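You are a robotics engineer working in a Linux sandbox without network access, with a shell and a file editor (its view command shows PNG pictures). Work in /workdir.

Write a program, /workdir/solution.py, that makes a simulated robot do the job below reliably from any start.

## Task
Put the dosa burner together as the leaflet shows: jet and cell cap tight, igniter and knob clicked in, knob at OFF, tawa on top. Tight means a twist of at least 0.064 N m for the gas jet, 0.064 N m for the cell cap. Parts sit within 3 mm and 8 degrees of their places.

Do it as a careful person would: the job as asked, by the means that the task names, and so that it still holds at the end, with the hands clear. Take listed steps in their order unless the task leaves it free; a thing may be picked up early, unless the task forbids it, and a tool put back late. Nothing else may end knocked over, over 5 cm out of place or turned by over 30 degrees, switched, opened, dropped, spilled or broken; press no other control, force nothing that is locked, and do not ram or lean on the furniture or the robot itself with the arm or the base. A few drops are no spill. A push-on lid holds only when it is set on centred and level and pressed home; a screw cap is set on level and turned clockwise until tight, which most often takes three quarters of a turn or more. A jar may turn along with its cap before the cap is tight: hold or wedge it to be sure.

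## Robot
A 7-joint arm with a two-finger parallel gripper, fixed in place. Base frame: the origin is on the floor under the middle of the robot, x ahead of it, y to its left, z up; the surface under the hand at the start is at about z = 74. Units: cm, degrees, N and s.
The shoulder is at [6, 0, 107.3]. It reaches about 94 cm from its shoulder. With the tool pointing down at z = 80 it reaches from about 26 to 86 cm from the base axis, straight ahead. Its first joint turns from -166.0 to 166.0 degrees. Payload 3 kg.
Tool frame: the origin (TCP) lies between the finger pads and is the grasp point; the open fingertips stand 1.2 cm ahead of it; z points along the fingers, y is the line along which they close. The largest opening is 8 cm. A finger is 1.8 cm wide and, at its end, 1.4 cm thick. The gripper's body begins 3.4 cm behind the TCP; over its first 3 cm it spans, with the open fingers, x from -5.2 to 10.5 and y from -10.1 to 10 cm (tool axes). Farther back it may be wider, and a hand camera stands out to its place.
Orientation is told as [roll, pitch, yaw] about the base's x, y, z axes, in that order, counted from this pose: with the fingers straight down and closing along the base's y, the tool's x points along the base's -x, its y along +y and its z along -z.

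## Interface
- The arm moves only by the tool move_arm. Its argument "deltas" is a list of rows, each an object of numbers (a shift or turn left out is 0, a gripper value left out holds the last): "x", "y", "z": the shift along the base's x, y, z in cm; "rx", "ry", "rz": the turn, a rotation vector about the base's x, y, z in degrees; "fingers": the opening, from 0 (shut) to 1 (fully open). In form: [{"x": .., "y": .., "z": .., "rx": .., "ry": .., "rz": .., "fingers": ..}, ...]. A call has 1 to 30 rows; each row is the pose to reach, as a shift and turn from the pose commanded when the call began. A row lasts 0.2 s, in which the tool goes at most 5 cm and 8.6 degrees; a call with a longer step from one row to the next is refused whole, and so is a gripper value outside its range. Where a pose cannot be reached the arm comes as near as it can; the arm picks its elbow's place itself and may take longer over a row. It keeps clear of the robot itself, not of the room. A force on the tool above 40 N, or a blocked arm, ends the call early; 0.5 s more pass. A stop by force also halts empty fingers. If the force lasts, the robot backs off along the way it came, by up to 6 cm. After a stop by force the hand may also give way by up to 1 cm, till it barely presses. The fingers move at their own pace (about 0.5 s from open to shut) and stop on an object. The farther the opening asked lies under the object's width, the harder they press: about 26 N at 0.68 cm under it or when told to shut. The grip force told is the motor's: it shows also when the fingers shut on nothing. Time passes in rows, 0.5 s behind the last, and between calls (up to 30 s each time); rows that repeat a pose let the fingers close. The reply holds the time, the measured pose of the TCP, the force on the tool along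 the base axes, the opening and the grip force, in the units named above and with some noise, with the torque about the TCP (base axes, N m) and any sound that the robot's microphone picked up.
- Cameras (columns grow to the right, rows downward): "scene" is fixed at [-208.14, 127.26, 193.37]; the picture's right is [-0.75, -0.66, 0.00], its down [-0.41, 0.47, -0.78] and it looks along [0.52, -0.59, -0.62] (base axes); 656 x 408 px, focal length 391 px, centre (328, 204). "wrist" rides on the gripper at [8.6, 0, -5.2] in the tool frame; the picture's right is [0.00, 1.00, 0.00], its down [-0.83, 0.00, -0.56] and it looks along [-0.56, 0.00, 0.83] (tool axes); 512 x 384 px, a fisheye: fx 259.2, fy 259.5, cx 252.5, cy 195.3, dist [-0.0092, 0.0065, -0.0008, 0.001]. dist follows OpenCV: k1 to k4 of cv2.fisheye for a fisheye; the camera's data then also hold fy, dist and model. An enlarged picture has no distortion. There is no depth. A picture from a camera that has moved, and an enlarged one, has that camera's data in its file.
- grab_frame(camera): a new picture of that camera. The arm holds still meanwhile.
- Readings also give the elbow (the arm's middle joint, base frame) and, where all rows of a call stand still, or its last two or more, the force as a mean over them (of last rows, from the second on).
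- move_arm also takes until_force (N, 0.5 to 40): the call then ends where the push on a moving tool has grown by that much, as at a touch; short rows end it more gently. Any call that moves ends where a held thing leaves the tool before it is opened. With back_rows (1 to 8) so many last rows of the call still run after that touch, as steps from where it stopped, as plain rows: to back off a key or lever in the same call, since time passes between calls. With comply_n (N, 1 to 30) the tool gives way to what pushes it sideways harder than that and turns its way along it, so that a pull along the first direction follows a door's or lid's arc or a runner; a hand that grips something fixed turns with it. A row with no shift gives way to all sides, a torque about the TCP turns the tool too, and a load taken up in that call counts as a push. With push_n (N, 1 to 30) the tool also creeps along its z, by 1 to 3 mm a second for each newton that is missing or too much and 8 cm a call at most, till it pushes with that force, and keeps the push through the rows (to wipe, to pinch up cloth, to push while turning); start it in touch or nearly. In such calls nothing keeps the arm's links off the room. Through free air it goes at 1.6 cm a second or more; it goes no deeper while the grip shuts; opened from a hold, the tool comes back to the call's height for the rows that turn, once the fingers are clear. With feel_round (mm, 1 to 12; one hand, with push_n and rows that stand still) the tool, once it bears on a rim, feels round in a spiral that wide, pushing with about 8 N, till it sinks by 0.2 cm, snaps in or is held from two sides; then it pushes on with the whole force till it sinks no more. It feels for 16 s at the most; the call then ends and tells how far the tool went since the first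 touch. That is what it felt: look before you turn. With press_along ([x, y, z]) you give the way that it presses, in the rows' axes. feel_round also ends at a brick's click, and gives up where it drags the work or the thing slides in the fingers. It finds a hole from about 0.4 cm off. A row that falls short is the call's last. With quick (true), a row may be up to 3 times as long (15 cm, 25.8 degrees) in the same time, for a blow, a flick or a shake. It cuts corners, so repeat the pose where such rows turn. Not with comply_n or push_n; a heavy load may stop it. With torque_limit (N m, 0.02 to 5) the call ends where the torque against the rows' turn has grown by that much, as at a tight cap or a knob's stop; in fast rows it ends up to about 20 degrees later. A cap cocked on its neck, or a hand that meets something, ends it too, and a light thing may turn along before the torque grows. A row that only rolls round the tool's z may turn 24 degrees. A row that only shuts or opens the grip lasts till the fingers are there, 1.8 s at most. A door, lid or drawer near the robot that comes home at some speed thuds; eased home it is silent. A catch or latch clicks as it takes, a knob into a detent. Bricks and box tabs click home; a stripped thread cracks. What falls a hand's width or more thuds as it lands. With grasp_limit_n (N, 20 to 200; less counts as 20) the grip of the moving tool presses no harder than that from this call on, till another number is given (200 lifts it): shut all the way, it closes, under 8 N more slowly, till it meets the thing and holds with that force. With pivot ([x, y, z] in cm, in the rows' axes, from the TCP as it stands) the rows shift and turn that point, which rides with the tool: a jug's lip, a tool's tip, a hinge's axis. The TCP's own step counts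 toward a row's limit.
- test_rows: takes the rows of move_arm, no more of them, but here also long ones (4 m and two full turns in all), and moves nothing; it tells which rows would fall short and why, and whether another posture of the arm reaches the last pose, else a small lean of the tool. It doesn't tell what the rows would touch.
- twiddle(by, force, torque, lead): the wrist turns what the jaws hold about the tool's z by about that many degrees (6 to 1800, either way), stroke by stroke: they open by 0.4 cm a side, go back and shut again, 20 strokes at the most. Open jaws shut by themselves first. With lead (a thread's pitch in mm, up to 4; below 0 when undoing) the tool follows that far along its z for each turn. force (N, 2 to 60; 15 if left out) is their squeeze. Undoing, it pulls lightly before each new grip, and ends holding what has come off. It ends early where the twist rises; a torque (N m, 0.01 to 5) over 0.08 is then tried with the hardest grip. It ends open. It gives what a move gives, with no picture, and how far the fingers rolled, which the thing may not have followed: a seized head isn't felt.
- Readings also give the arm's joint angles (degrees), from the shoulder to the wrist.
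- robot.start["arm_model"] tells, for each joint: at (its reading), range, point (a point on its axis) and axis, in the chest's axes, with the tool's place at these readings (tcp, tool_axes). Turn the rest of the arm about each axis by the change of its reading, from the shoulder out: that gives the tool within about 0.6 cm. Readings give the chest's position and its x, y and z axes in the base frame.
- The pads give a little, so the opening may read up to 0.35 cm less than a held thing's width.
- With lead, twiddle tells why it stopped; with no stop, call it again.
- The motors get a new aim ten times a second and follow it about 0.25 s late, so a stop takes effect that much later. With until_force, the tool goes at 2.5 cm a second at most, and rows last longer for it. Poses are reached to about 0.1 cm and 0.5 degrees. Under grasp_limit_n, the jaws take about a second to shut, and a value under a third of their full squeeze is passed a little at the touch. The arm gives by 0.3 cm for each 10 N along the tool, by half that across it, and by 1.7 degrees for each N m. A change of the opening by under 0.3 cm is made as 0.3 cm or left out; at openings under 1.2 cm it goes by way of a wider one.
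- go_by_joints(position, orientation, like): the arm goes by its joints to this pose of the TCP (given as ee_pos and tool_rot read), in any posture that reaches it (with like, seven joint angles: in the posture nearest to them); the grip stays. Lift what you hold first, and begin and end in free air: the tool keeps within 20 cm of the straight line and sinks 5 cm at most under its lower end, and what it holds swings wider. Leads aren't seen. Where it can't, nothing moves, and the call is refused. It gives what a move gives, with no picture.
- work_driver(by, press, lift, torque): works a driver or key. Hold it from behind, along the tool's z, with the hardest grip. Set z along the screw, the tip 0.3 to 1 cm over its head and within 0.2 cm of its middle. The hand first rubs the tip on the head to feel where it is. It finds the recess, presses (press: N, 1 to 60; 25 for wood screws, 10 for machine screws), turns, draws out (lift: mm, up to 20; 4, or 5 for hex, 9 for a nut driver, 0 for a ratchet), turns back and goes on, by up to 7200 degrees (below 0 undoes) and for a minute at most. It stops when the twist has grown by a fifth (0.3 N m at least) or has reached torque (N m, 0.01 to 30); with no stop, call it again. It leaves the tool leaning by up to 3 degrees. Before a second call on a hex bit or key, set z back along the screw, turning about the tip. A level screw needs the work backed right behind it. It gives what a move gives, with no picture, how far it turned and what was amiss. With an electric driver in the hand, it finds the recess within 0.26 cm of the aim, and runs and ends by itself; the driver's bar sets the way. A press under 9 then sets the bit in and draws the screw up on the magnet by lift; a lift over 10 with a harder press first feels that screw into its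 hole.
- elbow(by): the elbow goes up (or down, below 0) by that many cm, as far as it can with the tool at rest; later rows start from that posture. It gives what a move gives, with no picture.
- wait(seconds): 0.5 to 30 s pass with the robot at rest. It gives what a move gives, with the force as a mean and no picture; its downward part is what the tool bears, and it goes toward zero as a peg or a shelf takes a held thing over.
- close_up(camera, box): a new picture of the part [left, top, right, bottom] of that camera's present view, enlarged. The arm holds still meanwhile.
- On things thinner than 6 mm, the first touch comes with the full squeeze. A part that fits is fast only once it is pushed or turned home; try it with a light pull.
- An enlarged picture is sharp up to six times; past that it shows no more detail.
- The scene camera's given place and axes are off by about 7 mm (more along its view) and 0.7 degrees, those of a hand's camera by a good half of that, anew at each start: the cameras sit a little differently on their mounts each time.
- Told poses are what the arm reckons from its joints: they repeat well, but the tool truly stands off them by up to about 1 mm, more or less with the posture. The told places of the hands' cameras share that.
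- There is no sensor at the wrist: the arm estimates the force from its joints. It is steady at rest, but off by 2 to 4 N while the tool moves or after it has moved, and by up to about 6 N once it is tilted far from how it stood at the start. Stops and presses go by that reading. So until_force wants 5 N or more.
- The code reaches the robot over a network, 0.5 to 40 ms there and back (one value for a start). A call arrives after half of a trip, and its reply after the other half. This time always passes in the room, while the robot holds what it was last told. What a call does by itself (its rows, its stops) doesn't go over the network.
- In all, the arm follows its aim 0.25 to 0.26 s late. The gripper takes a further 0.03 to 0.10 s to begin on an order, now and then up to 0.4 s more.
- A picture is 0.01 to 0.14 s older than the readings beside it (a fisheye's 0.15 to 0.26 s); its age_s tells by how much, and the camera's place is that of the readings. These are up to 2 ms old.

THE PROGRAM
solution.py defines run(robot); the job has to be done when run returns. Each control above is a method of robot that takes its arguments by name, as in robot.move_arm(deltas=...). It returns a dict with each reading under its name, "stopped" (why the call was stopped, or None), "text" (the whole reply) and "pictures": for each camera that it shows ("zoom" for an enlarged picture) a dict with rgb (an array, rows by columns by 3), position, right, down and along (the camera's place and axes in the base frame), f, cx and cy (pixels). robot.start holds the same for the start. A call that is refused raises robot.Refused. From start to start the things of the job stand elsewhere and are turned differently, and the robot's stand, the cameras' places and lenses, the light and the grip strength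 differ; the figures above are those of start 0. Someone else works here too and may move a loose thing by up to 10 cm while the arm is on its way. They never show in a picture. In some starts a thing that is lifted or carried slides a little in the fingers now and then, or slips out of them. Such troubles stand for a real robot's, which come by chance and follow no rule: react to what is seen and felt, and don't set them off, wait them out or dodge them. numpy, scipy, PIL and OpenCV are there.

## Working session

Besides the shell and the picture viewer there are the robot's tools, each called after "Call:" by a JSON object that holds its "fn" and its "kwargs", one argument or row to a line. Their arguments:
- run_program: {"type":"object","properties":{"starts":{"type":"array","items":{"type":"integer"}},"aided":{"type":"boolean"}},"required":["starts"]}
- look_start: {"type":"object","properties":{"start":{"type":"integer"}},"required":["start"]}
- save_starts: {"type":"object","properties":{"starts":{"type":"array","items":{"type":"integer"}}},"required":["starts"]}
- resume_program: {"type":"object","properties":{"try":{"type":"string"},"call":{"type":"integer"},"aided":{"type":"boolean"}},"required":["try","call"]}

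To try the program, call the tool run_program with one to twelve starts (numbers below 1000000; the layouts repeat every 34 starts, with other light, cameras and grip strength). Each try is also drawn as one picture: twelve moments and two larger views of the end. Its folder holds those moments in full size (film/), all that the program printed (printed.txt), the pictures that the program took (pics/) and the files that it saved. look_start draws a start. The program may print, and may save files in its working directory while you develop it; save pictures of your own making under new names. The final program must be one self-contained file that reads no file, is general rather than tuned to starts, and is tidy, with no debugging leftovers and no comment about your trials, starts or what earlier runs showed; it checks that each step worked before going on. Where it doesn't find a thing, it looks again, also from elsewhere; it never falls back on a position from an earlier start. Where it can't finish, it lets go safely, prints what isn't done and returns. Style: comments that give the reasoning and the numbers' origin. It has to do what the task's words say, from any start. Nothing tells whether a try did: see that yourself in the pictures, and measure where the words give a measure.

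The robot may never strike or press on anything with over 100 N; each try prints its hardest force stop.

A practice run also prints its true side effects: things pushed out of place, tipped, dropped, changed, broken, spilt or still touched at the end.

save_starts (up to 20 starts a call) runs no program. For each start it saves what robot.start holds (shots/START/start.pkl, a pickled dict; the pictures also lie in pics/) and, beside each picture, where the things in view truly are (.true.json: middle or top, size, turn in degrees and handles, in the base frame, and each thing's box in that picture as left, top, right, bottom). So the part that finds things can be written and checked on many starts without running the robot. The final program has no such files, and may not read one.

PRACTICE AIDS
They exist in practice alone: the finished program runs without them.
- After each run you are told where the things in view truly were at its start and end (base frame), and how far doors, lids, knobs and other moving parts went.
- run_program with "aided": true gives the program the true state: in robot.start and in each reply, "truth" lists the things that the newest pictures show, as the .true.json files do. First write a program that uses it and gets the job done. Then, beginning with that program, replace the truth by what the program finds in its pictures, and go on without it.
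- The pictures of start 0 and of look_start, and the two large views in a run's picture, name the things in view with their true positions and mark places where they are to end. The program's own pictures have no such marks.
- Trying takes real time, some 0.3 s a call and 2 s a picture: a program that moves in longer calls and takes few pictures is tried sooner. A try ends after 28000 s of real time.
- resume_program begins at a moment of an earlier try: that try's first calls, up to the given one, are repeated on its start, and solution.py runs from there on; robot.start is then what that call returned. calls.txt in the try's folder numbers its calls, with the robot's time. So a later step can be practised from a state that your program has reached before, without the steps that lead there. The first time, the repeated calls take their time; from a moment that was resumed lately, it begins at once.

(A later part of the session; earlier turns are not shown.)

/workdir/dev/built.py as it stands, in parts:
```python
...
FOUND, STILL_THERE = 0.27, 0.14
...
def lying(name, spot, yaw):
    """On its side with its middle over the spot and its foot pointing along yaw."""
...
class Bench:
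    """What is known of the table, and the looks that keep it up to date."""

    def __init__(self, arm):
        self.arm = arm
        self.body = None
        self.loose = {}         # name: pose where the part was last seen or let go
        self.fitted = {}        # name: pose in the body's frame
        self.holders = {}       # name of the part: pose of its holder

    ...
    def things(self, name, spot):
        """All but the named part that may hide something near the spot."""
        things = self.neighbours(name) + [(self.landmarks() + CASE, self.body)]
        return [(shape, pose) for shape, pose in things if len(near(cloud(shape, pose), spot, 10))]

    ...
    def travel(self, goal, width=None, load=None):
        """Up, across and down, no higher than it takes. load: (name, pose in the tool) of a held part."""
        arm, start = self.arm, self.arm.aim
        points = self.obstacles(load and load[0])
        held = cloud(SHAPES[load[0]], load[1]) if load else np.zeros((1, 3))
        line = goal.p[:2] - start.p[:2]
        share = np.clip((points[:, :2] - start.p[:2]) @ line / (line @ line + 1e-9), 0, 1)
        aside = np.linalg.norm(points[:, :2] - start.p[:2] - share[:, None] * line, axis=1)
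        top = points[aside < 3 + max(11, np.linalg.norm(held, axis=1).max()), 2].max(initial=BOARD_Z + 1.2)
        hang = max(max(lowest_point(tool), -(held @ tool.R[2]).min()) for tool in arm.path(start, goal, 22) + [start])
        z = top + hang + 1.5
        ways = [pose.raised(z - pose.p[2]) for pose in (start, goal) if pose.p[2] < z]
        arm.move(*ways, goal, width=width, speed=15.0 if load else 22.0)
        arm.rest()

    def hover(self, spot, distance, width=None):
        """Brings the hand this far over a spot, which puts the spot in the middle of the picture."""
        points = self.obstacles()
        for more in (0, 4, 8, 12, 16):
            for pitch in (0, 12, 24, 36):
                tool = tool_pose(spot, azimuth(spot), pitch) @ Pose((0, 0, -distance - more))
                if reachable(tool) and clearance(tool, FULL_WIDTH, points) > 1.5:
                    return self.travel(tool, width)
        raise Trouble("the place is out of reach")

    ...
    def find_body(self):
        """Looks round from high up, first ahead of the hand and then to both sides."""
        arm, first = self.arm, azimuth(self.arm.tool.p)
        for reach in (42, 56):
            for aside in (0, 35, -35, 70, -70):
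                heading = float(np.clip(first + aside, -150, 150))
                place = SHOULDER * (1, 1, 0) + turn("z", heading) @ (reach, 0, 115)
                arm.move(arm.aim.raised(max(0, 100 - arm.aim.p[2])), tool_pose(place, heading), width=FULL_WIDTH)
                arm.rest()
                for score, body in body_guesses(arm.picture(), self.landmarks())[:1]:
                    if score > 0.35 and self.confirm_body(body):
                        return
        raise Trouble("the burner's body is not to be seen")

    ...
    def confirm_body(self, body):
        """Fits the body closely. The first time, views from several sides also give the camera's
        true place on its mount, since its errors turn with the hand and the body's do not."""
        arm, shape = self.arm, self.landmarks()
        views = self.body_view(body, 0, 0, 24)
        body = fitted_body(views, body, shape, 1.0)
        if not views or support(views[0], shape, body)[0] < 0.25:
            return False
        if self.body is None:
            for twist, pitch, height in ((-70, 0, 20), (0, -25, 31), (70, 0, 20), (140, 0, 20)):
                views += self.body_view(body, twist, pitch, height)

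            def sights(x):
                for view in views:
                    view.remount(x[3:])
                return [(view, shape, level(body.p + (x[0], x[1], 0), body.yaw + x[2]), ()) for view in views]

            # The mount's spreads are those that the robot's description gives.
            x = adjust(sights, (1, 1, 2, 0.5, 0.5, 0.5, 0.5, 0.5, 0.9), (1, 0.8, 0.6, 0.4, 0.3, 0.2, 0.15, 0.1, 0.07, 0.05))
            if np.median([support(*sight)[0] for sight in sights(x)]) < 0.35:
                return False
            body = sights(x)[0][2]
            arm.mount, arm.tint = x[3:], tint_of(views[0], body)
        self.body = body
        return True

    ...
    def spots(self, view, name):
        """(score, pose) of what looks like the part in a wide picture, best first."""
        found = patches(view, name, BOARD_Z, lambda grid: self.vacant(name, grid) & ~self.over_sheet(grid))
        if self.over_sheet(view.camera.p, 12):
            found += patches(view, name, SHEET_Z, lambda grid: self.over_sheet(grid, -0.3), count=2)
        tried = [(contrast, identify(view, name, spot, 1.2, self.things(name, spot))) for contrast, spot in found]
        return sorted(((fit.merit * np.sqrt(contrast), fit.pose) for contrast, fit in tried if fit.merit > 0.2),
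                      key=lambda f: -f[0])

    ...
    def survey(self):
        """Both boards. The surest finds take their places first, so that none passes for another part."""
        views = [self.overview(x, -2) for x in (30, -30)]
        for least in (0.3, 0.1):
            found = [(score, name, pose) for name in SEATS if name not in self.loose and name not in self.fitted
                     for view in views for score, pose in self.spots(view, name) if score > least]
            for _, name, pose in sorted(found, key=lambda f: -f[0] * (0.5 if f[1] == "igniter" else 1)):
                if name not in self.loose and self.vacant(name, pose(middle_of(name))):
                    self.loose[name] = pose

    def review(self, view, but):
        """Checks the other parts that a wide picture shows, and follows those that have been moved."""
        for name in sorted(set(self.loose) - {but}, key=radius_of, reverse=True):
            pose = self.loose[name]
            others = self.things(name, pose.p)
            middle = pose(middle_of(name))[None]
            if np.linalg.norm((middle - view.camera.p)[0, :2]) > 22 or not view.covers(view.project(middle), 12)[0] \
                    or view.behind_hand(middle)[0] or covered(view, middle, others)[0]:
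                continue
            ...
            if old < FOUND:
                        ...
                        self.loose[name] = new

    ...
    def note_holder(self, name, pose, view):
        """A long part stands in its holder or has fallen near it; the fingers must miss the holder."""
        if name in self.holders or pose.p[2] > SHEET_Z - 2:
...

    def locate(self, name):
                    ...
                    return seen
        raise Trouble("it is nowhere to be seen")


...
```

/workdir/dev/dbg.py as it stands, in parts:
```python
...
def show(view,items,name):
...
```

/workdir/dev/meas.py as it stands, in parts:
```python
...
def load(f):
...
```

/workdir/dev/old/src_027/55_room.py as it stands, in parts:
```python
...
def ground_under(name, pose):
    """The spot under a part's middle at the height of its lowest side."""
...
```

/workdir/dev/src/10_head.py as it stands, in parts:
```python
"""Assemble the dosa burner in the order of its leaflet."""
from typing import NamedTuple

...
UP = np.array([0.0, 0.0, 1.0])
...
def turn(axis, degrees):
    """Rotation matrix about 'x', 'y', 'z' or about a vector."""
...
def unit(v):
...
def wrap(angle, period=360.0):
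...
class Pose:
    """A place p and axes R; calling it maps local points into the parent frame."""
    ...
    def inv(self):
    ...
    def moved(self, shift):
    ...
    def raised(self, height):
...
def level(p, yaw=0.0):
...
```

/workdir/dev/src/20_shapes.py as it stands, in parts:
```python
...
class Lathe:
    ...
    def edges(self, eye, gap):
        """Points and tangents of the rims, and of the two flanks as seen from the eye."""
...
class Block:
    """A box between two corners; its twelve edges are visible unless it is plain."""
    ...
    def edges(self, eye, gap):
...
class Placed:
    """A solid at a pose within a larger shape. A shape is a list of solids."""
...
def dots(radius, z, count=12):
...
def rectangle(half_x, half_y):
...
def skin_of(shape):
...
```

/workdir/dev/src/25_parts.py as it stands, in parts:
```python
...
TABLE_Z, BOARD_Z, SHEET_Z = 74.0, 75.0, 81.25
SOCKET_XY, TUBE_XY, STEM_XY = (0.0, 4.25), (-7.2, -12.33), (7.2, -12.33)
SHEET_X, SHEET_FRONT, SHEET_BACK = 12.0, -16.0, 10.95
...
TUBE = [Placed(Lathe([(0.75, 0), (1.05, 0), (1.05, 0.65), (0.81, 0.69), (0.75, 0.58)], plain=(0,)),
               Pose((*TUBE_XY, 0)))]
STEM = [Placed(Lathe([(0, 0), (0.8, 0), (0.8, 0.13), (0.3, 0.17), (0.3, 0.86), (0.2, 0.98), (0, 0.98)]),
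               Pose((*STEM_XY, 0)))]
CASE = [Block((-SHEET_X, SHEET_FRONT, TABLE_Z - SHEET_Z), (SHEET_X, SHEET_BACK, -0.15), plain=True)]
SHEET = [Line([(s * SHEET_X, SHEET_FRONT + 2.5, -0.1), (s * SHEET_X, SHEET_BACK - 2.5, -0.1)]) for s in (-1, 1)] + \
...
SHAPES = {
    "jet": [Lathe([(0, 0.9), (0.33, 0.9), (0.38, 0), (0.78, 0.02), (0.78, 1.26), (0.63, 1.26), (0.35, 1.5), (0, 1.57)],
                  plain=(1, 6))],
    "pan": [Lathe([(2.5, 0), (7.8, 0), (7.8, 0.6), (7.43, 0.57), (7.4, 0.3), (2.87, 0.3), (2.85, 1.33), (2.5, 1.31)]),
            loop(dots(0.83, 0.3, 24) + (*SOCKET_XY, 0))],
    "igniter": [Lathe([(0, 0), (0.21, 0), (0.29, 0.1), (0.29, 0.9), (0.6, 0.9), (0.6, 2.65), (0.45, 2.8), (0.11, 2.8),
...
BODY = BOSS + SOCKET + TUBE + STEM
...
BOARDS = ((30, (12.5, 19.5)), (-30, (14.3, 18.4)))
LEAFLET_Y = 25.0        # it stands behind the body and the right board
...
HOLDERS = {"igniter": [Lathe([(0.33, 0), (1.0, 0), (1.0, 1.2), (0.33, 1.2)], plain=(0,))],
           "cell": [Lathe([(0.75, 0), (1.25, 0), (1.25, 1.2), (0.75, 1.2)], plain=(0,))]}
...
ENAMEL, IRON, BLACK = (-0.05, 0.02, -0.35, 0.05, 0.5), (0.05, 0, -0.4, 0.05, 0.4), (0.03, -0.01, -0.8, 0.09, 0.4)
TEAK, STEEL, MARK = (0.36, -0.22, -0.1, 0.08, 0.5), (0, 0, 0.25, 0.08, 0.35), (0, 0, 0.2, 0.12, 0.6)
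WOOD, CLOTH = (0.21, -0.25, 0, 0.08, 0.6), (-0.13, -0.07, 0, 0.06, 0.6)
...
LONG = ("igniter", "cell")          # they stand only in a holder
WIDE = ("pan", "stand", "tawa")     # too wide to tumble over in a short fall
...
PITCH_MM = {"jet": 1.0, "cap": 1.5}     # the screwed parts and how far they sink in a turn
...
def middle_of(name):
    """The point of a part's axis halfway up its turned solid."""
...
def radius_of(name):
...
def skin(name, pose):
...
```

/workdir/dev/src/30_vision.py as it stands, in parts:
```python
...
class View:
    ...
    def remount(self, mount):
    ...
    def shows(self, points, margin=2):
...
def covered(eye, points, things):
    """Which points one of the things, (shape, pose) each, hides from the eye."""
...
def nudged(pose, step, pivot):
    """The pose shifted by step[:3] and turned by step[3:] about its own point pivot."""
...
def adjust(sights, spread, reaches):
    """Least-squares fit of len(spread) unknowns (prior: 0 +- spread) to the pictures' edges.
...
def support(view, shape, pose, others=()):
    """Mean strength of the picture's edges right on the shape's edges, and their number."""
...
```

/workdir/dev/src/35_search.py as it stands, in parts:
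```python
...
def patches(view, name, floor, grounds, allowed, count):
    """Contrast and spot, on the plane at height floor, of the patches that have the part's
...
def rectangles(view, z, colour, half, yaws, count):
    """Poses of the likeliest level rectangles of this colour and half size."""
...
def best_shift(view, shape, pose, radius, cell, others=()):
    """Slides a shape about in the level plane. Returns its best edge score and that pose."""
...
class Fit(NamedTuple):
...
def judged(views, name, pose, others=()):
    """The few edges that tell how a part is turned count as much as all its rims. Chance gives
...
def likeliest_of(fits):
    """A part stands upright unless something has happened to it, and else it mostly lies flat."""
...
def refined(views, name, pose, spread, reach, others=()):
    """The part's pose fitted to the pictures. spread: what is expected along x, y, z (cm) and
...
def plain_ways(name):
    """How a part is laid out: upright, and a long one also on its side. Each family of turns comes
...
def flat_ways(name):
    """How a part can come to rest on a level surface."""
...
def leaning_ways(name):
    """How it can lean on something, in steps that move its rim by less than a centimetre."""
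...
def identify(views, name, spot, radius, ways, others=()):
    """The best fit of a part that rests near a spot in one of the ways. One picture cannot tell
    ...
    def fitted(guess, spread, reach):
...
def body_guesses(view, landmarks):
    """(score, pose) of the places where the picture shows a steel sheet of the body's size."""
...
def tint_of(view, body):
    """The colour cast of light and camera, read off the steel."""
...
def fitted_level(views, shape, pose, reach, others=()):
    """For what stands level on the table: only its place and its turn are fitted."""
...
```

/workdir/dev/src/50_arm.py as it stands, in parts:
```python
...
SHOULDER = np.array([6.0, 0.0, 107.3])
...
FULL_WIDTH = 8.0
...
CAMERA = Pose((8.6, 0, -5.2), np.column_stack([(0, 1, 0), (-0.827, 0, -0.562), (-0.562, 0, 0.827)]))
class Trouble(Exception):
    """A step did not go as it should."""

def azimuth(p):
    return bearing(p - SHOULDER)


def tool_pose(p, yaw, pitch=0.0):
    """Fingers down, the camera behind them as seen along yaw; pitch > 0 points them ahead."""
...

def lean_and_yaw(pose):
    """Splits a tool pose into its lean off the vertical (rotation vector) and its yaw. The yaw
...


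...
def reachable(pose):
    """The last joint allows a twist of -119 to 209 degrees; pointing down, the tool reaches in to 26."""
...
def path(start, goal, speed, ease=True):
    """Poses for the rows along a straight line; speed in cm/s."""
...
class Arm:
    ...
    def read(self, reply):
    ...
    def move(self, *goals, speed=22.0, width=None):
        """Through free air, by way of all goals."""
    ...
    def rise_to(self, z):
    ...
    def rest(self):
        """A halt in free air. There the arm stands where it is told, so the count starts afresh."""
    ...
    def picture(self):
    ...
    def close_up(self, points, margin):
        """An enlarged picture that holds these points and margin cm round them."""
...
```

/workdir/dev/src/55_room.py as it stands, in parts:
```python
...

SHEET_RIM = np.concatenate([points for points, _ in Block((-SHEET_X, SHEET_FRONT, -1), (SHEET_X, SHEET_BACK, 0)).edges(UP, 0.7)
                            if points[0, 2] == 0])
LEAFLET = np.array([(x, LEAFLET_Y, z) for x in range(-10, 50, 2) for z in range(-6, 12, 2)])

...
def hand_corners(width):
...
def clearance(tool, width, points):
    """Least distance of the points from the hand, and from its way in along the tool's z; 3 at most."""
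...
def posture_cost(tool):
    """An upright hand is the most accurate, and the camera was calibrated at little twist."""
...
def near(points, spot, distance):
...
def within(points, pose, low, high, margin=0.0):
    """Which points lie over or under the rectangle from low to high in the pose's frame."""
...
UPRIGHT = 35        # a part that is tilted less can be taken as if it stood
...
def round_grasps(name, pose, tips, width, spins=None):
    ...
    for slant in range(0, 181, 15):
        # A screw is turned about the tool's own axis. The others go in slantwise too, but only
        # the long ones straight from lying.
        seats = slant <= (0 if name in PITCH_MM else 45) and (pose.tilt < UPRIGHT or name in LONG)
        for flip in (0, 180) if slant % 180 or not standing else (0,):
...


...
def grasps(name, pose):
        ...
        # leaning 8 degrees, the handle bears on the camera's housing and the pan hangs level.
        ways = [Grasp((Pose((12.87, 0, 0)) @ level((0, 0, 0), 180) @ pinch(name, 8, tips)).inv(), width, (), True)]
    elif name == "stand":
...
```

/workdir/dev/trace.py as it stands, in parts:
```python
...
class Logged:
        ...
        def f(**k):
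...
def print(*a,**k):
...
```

```bash
cd /workdir; python3 - <<'EOF'
p='dev/src/55_room.py'; s=open(p).read()
s=s.replace('Pose((12.87, 0, 0)) @ level((0, 0, 0), 180) @','level((12.8, 0, 0), 180) @')
s=s.replace('''        # A screw is turned about the tool's own axis. The others go in slantwise too, but only
        # the long ones straight from lying.
        seats = slant <= (0 if name in PITCH_MM else 45) and (pose.tilt < UPRIGHT or name in LONG)''','''        # A screw is turned about the tool's own axis; the others go in slantwise too. A stubby part
        # that has fallen over is stood up first, as it sits too askew in the pads.
        seats = slant <= (0 if name in PITCH_MM else 45) and (pose.tilt < UPRIGHT or name in LONG + WIDE)''')
s=s.replace('''SHEET_RIM = np.concatenate([points for points, _ in Block((-SHEET_X, SHEET_FRONT, -1), (SHEET_X, SHEET_BACK, 0)).edges(UP, 0.7)
                            if points[0, 2] == 0])
''','''SHEET_RIM = np.array([(x, y, 0) for x in np.linspace(-SHEET_X, SHEET_X, 35) for y in (SHEET_FRONT, SHEET_BACK)] +
                     [(x, y, 0) for x in (-SHEET_X, SHEET_X) for y in np.linspace(SHEET_FRONT, SHEET_BACK, 39)])
''')
open(p,'w').write(s)
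EOF
cat > dev/src/60_job.py <<'EOF'


# ---------------------------------------------------------------- knowing where things are

class Bench:
    """What is known of the table, and the looks that keep it up to date."""

    def __init__(self, arm):
        self.arm = arm
        self.body = None
        self.doubtful = True    # the body has to be measured before it is relied on
        self.boards = []        # (pose, half size)
        self.holders = {}       # name of the part: pose of its holder
        self.loose = {}         # name: pose where the part was last seen or let go
        self.lost = {}          # name: spot near which it must be
        self.laid_out = {}      # name: pose where it was first seen
        self.fitted = {}        # name: pose in the body's frame

    # -- what stands in the way of the hand or of the camera

    def seat(self, name, yaw=None):
        pose = self.body @ level((*SEATS[name].xy, SEATS[name].home), SEATS[name].yaw)
        return pose if yaw is None else level(pose.p, yaw)

    def landmarks(self):
        return BODY + [Placed(solid, at) for name, at in self.fitted.items() for solid in SHAPES[name]]

    def neighbours(self, name=None):
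        return [(SHAPES[other], pose) for other, pose in self.loose.items() if other != name] + \
               [(HOLDERS[other], pose) for other, pose in self.holders.items()]

    def things(self, name, spot):
        """All but the named part that may hide something near the spot."""
        return [(shape, pose) for shape, pose in self.neighbours(name) if np.linalg.norm((pose.p - spot)[:2]) < 24] + \
               [(CASE + (self.landmarks() if self.over_sheet(spot, 8) else []), self.body)]

    def obstacles(self, name=None, spot=None):
        """Points on all but the named part. Round a spot on the sheet its rim is left out, as the
        fingertips are meant to come close to the sheet there."""
        rim = self.body(SHEET_RIM)
        points = np.concatenate([pose(skin_of(shape)) for shape, pose in self.neighbours(name)] +
                                [self.body(skin_of(self.landmarks()))])
        if spot is None:
            return np.r_[points, rim]
        if spot[2] > SHEET_Z - 4 and self.over_sheet(spot):
            rim = rim[np.linalg.norm((rim - spot)[:, :2], axis=1) > 5]
        return near(np.r_[points, rim, self.body(LEAFLET)], spot, 24)

    def over_sheet(self, points, margin=0.0):
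        return within(points, self.body, (-SHEET_X, SHEET_FRONT), (SHEET_X, SHEET_BACK), margin)

    def ground(self, points, margin=0.0):
        """The height of the board or the table under these points."""
        on_board = [within(points, pose, np.negative(half), half, margin) for pose, half in self.boards]
        return np.where(np.any(on_board, axis=0), BOARD_Z, TABLE_Z)

    def sunk(self, tool, width):
        """How much higher the hand has to be to stay 1 mm above sheet, boards and table."""
        corners = tool(hand_corners(width))
        floor = np.where(self.over_sheet(corners, 0.2), SHEET_Z, self.ground(corners, 0.25))
        return max(0.0, float(np.max(floor + 0.1 - corners[:, 2])))

    def resting(self, name, pose):
        """The pose with what is known of resting things put in: a part that is nearly level is level,
        and it lies on the table, a board or the sheet if it is nearly there."""
        off = wrap(pose.tilt, 90)
        if abs(off) > 4:
            return pose
        pose = nudged(pose, np.r_[0, 0, 0, unit(np.cross(pose.R[:, 2], UP)) * off], middle_of(name))
        low = ground_under(name, pose)[2]
        in_holder = name in LONG and pose.tilt < 45
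        return next((pose.raised(z - low) for z in (TABLE_Z, BOARD_Z, SHEET_Z) if abs(z - low) < 0.25 and not in_holder), pose)

    # -- getting about

    def travel(self, goal, width=None, load=None):
        """Up, across and down, no higher than it takes."""
        arm, start = self.arm, self.arm.aim
        points = self.obstacles(load and load.name)
        held = skin(load.name, load.pose) if load else np.zeros((1, 3))
        line = goal.p[:2] - start.p[:2]
        share = np.clip((points[:, :2] - start.p[:2]) @ line / (line @ line + 1e-9), 0, 1)
        aside = np.linalg.norm(points[:, :2] - start.p[:2] - share[:, None] * line, axis=1)
        top = points[aside < 3 + max(11, np.linalg.norm(held, axis=1).max()), 2].max(initial=BOARD_Z + 1.2)
        outline = np.r_[held, hand_corners(FULL_WIDTH)]
        z = top + 1.5 - min((outline @ tool.R[2]).min() for tool in [start] + path(start, goal, 22))
        ways = [pose.raised(z - pose.p[2]) for pose in (start, goal) if pose.p[2] < z]
        if width and start.p[2] < z:
            arm.move(ways.pop(0))       # the fingers open only when they are clear
        arm.move(*ways, goal, width=width, speed=15.0 if load else 22.0)
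        arm.rest()

    def viewpoint(self, name, targets, distance):
        """A tool pose this far from the targets that has them in the middle of the picture, with few hidden."""
        spot = (targets.min(0) + targets.max(0)) / 2
        points, things = self.obstacles(None, spot), self.things(name, spot)
        best = np.inf, None
        for more, pitch, twist in product((0, 4, 8, 14), (0, 15, 30, -15), (0, 45, -45, 90, -90, 135, 180)):
            tool = tool_pose(spot, azimuth(spot) + twist, pitch) @ Pose((0, 0, -distance - more))
            cost = 2 * posture_cost(tool) + more / 10
            if cost < best[0] and all(reachable(side) and clearance(side, FULL_WIDTH, points) > 1.2 for side in stereo(tool, 3)):
                cost += 4 * covered(tool(CAMERA.p), targets, things).mean()
                best = min(best, (cost, tool), key=lambda b: b[0])
        if best[1] is None:
            raise Trouble("the place is out of reach")
        return best[1]

    # -- the body

    def find_body(self):
        """Where it was last; else the hand looks round from high up, first ahead and then to both sides."""
        arm, first = self.arm, azimuth(self.arm.tool.p)
        arm.rise_to(100)
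        if self.body and self.confirm_body(self.body):
            return
        for reach, aside in product((42, 56), (0, 35, -35, 70, -70)):
            heading = float(np.clip(first + aside, -150, 150))
            arm.move(tool_pose(SHOULDER + turn("z", heading) @ (reach, 0, 8), heading))
            arm.rest()
            for score, body in body_guesses(arm.picture(), self.landmarks())[:2]:
                if score > 0.35 and self.confirm_body(body):
                    return
        raise Trouble("the burner's body is not to be seen")

    def body_view(self, body, twist, pitch, height):
        """A close-up of boss, socket, tube and stem from one side, if the arm gets there."""
        tool = tool_pose((0, 0, 0), body.yaw + 90 + twist, pitch)
        camera = tool @ CAMERA
        axis = camera.R @ unit((0, -0.12, 1))       # a little above the picture's middle, clear of the fingers
        tool = tool.moved(body((0, -6, 0)) + axis * height / axis[2] - camera.p)
        if not reachable(tool):
            return []
        self.arm.move(tool)
        self.arm.rest()
        return [self.arm.close_up(body([(*xy, 0) for xy in (SOCKET_XY, TUBE_XY, STEM_XY)]), 2)]

    def confirm_body(self, body):
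        """Fits the body closely. The round burner would fit at any turn, so the fittings at the front decide."""
        shape = self.landmarks()
        views = self.body_view(body, 0, 0, 24)
        body = fitted_level(views, shape, body, 1.0)
        front = TUBE + STEM + [Placed(SHAPES[name][0], at) for name, at in self.fitted.items() if at.p[1] < 0]
        if not views or support(views[0], shape, body)[0] < 0.25 or support(views[0], front, body)[0] < 0.2:
            return False
        if self.body is None:
            body = self.calibrate(views, body)
            if body is None:
                return False
        for name, pose in self.loose.items():       # what lies on it has gone along
            if pose.p[2] > SHEET_Z - 4 and self.over_sheet(pose.p):
                self.loose[name] = body @ self.body.inv() @ pose
        self.body, self.doubtful = body, False
        return True

    def calibrate(self, views, body):
        """Views from several sides give the camera's true place on its mount, since its errors turn
        with the hand and the body's do not. Returns the body's pose, or None if they do not agree."""
        for twist, pitch, height in ((-70, 0, 20), (0, -25, 31), (70, 0, 20), (140, 0, 20)):
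            views += self.body_view(body, twist, pitch, height)

        def sights(x):
            for view in views:
                view.remount(x[3:])
            return [(view, BODY, level(body.p + (x[0], x[1], 0), body.yaw + x[2]), ()) for view in views]

        # The mount's spreads are those that the robot's description gives.
        x = adjust(sights, (1, 1, 2, 0.5, 0.5, 0.5, 0.5, 0.5, 0.9), (1, 0.8, 0.6, 0.4, 0.3, 0.2, 0.15, 0.1, 0.07, 0.05))
        if np.median([support(*sight)[0] for sight in sights(x)]) < 0.35:
            return None
        body = sights(x)[0][2]
        self.arm.mount, self.arm.tint = x[3:], tint_of(views[0], body)
        return body

    def follow_body(self, views, others):
        """Follows the body's creep under twisting and pressing, from what close-ups show of it.
        It becomes doubtful if it should show there and does not."""
        shape = self.landmarks()
        if support(views[0], shape, self.body, others)[1] > 60:
            x = adjust(lambda x: [(view, shape, self.body.moved((*x, 0)), others) for view in views],
                       (0.15, 0.15), (0.3, 0.2, 0.1, 0.07, 0.05, 0.03))
            if support(views[0], shape, self.body.moved((*x, 0)), others)[0] > 0.2:
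                self.body = self.body.moved((*x, 0))
            else:
                self.doubtful = True

    # -- looking for loose parts

    def vacant(self, name, points, piled=False):
        """Which points the part can be at: on the table round the body, short of the leaflet, and not in
        the place of another part. The stand is an open frame, and what has fallen may lie on a flat part."""
        ok = within(points, self.body, (-60, -32), (60, LEAFLET_Y))
        for other, pose in self.loose.items():
            if other != name and "stand" not in (name, other) and not (piled and (name in WIDE or other in WIDE)):
                ok &= np.linalg.norm((points - pose(middle_of(other)))[..., :2], axis=-1) > radius_of(other)
        return ok

    def spots(self, view, name, fallen=False):
        """(score, pose) of what looks like the part in a wide picture, best first."""
        grounds = (WOOD, CLOTH, IRON, ENAMEL, STEEL) if fallen else (WOOD, CLOTH)
        found = []
        for contrast, spot in patches(view, name, BOARD_Z, grounds,
                                      lambda grid: self.vacant(name, grid, fallen) & ~self.over_sheet(grid, -1.5), 4):
            sight = spot - view.camera.p        # along which it lies lower, if it is beside the boards
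            found.append((contrast, spot + sight * (self.ground(spot) - BOARD_Z) / sight[2]))
        if fallen:
            found += patches(view, name, SHEET_Z, (STEEL, ENAMEL), lambda grid: self.over_sheet(grid), 2)
        ways = flat_ways(name) if fallen else plain_ways(name)
        fits = [(contrast, identify([view], name, spot, 1.2, ways, self.things(name, spot))) for contrast, spot in found]
        return sorted(((fit.merit * np.sqrt(contrast), fit.pose) for contrast, fit in fits), key=lambda f: -f[0])

    def overview(self, x, y, distance=27):
        """A wide picture of the table round a place in the body's frame; from 27 cm a whole board fits in."""
        spot = self.body((x, y, BOARD_Z - SHEET_Z))
        self.travel(self.viewpoint(None, spot + dots(2, 0.5), distance), FULL_WIDTH)
        return self.arm.picture()

    def survey(self):
        """Both boards. The surest finds take their places first, so that none passes for another part."""
        views = []
        for x, half in BOARDS:
            view = self.overview(x, -5)
            rough = rectangles(view, BOARD_Z, WOOD, half, self.body.yaw + np.arange(-16, 17, 2), 1)
            self.boards += [(fitted_level([view], [rectangle(*half)], pose, 1.0), half) for pose in rough]
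            views.append(view)
        for least in (0.3, 0.12):
            found = [(score * (0.5 if name == "igniter" else 1), name, pose)      # any highlight is white
                     for name in SEATS if name not in self.loose
                     for view in views for score, pose in self.spots(view, name) if score > least]
            for _, name, pose in sorted(found, key=lambda f: -f[0]):
                if name not in self.loose and self.vacant(name, pose(middle_of(name))):
                    self.loose[name] = pose
        for name in SEATS:      # all of them now, as each is in the way of its neighbours
            if name not in self.loose:
                self.search(name, self.body.p)
        self.laid_out = dict(self.loose)

    def search(self, name, spot):
        """Wide pictures from ever other places, beginning at the spot, and a close look at what they show.
        Returns the close-ups, or None."""
        x, y, _ = self.body.inv()(spot)
        places = [(30, -5), (-30, -5), (0, -6), (15, -4), (-15, -4), (36, -16), (-36, -16), (24, 9), (-24, 9),
                  (45, 5), (-45, 5), (0, -22), (0, 14)]
        refuted = []
        for place in [(x, y, 18)] + sorted(places, key=lambda p: np.hypot(p[0] - x, p[1] - y)):
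            try:
                guesses = [pose for score, pose in self.spots(self.overview(*place), name, True) if score > 0.05 and
                           all(np.linalg.norm(pose.p - other.p) > 1.5 for other in refuted)]
                for guess in guesses[:2]:
                    refuted.append(guess)
                    views = self.examine(name, guess)
                    if views:
                        return views
            except Trouble as trouble:
                print(f"looking for the {name}: {trouble}")
        return None

    def locate(self, name):
        """The part's pose and two close-ups of it."""
        views = name in self.loose and self.examine(name, self.loose[name])
        views = views or self.search(name, self.lost.get(name, self.body.p))
        if not views:
            raise Missing("it is nowhere to be seen")
        return self.loose[name], views

    def lose(self, name, spot):
        self.loose.pop(name, None)
        self.lost[name] = spot

    # -- looking closely

    def examine(self, name, guess, again=True):
        """Close-ups of a guess from two places, which together tell the height. Returns them if it is there."""
        arm, self.loose[name] = self.arm, guess
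        distance = max(10, 2 * radius_of(name))
        points = skin(name, guess)
        views = []
        for tool in stereo(self.viewpoint(name, points[::len(points) // 24], distance), 3):
            self.travel(tool, FULL_WIDTH)
            views.append(arm.close_up(points, 1.8))
        wide = arm.picture()
        strength, count = support(wide, self.landmarks() + SHEET, self.body, self.neighbours())
        seated = np.linalg.norm(guess(middle_of(name)) - self.seat(name)(middle_of(name))) < 1.2
        if seated:
            self.follow_body(views, [(SHAPES[name], guess)])
        if again and (self.doubtful or count > 80 and strength < 0.15):
            self.find_body()
            return self.examine(name, self.loose[name], again=False)
        self.review(wide, name)
        fit = self.fit_near(name, views, guess, seated)
        if fit.merit < (STILL_THERE if seated else FOUND):
            self.lose(name, guess.p)
            return None
        self.loose[name] = fit.pose
        self.note_holder(name, wide)
        return views

    def fit_near(self, name, views, guess, seated):
        """The guess itself, the ways of lying flat, and if none is convincing, the ways of leaning on something."""
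        others, spot = self.things(name, guess.p), ground_under(name, guess)
        guesses = [guess] + [self.seat(name, guess.yaw).raised(h) for h in (0, 0.3, 0.6, 0.9) if seated]
        fits = [judged(views, name, refined(views, name, pose, (0.2, 0.2, 0.3, 2, 2, 3), 0.3, others), others)
                for pose in guesses]
        fits.append(identify(views, name, spot, 1.2, flat_ways(name), others))
        if likeliest_of(fits).merit < (FOUND if seated else SURE):
            fits += [identify(views, name, spot + UP * up, 1.5, leaning_ways(name), others) for up in (0, 1.2)]
        return likeliest_of(fits)

    def review(self, view, but):
        """Checks the other parts that a wide picture shows, and follows those that have been moved."""
        for name in sorted(set(self.loose) - {but}, key=radius_of, reverse=True):
            pose = self.loose[name]
            others, middle = self.things(name, pose.p), pose(middle_of(name))[None]
            if np.linalg.norm((middle - view.camera.p)[0, :2]) > 22 or not view.shows(middle, 12)[0] \
                    or covered(view.camera.p, middle, others)[0]:
                continue
            old = judged([view], name, refined([view], name, pose, (0.3, 0.3, 0.1, 0, 0, 3), 0.4, others), others).merit
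            for score, new in self.spots(view, name)[:1] if old < FOUND else []:
                if score > 0.15 and np.linalg.norm(new.p - pose.p) < 14 and judged([view], name, new, others).merit > old + 0.1:
                    self.loose[name] = new
            self.note_holder(name, view)

    def note_holder(self, name, view):
        """A long part stands in its holder or has fallen near it; the fingers must miss the holder."""
        pose = self.loose[name]
        if name in HOLDERS and name not in self.holders and name not in self.lost and pose.p[2] < SHEET_Z - 4:
            spot = Pose((*pose(middle_of(name))[:2], BOARD_Z))
            if pose.tilt > 45:
                spot = best_shift(view, HOLDERS[name], spot, 4.5, 0.1)[1]
                if support(view, HOLDERS[name], spot, [(SHAPES[name], pose)])[0] < 0.3:
                    return
            self.holders[name] = spot
EOF
python3 - <<'EOF'
p='/workdir/dev/src/50_arm.py'; s=open(p).read()
s=s.replace('''def azimuth(p):''','''class Missing(Trouble):
    """The whole table has been searched in vain."""


def azimuth(p):''')
s=s.replace('''def lean_and_yaw(pose):''','''def stereo(tool, aside):
    return [tool @ Pose((0, y, 0)) for y in (-aside, aside)]


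def lean_and_yaw(pose):''')
open(p,'w').write(s)
p='/workdir/dev/src/10_head.py'; s=open(p).read()
s=s.replace('from typing import','from itertools import product\nfrom typing import')
open(p,'w').write(s)
EOF
```

```text
(no output)
```

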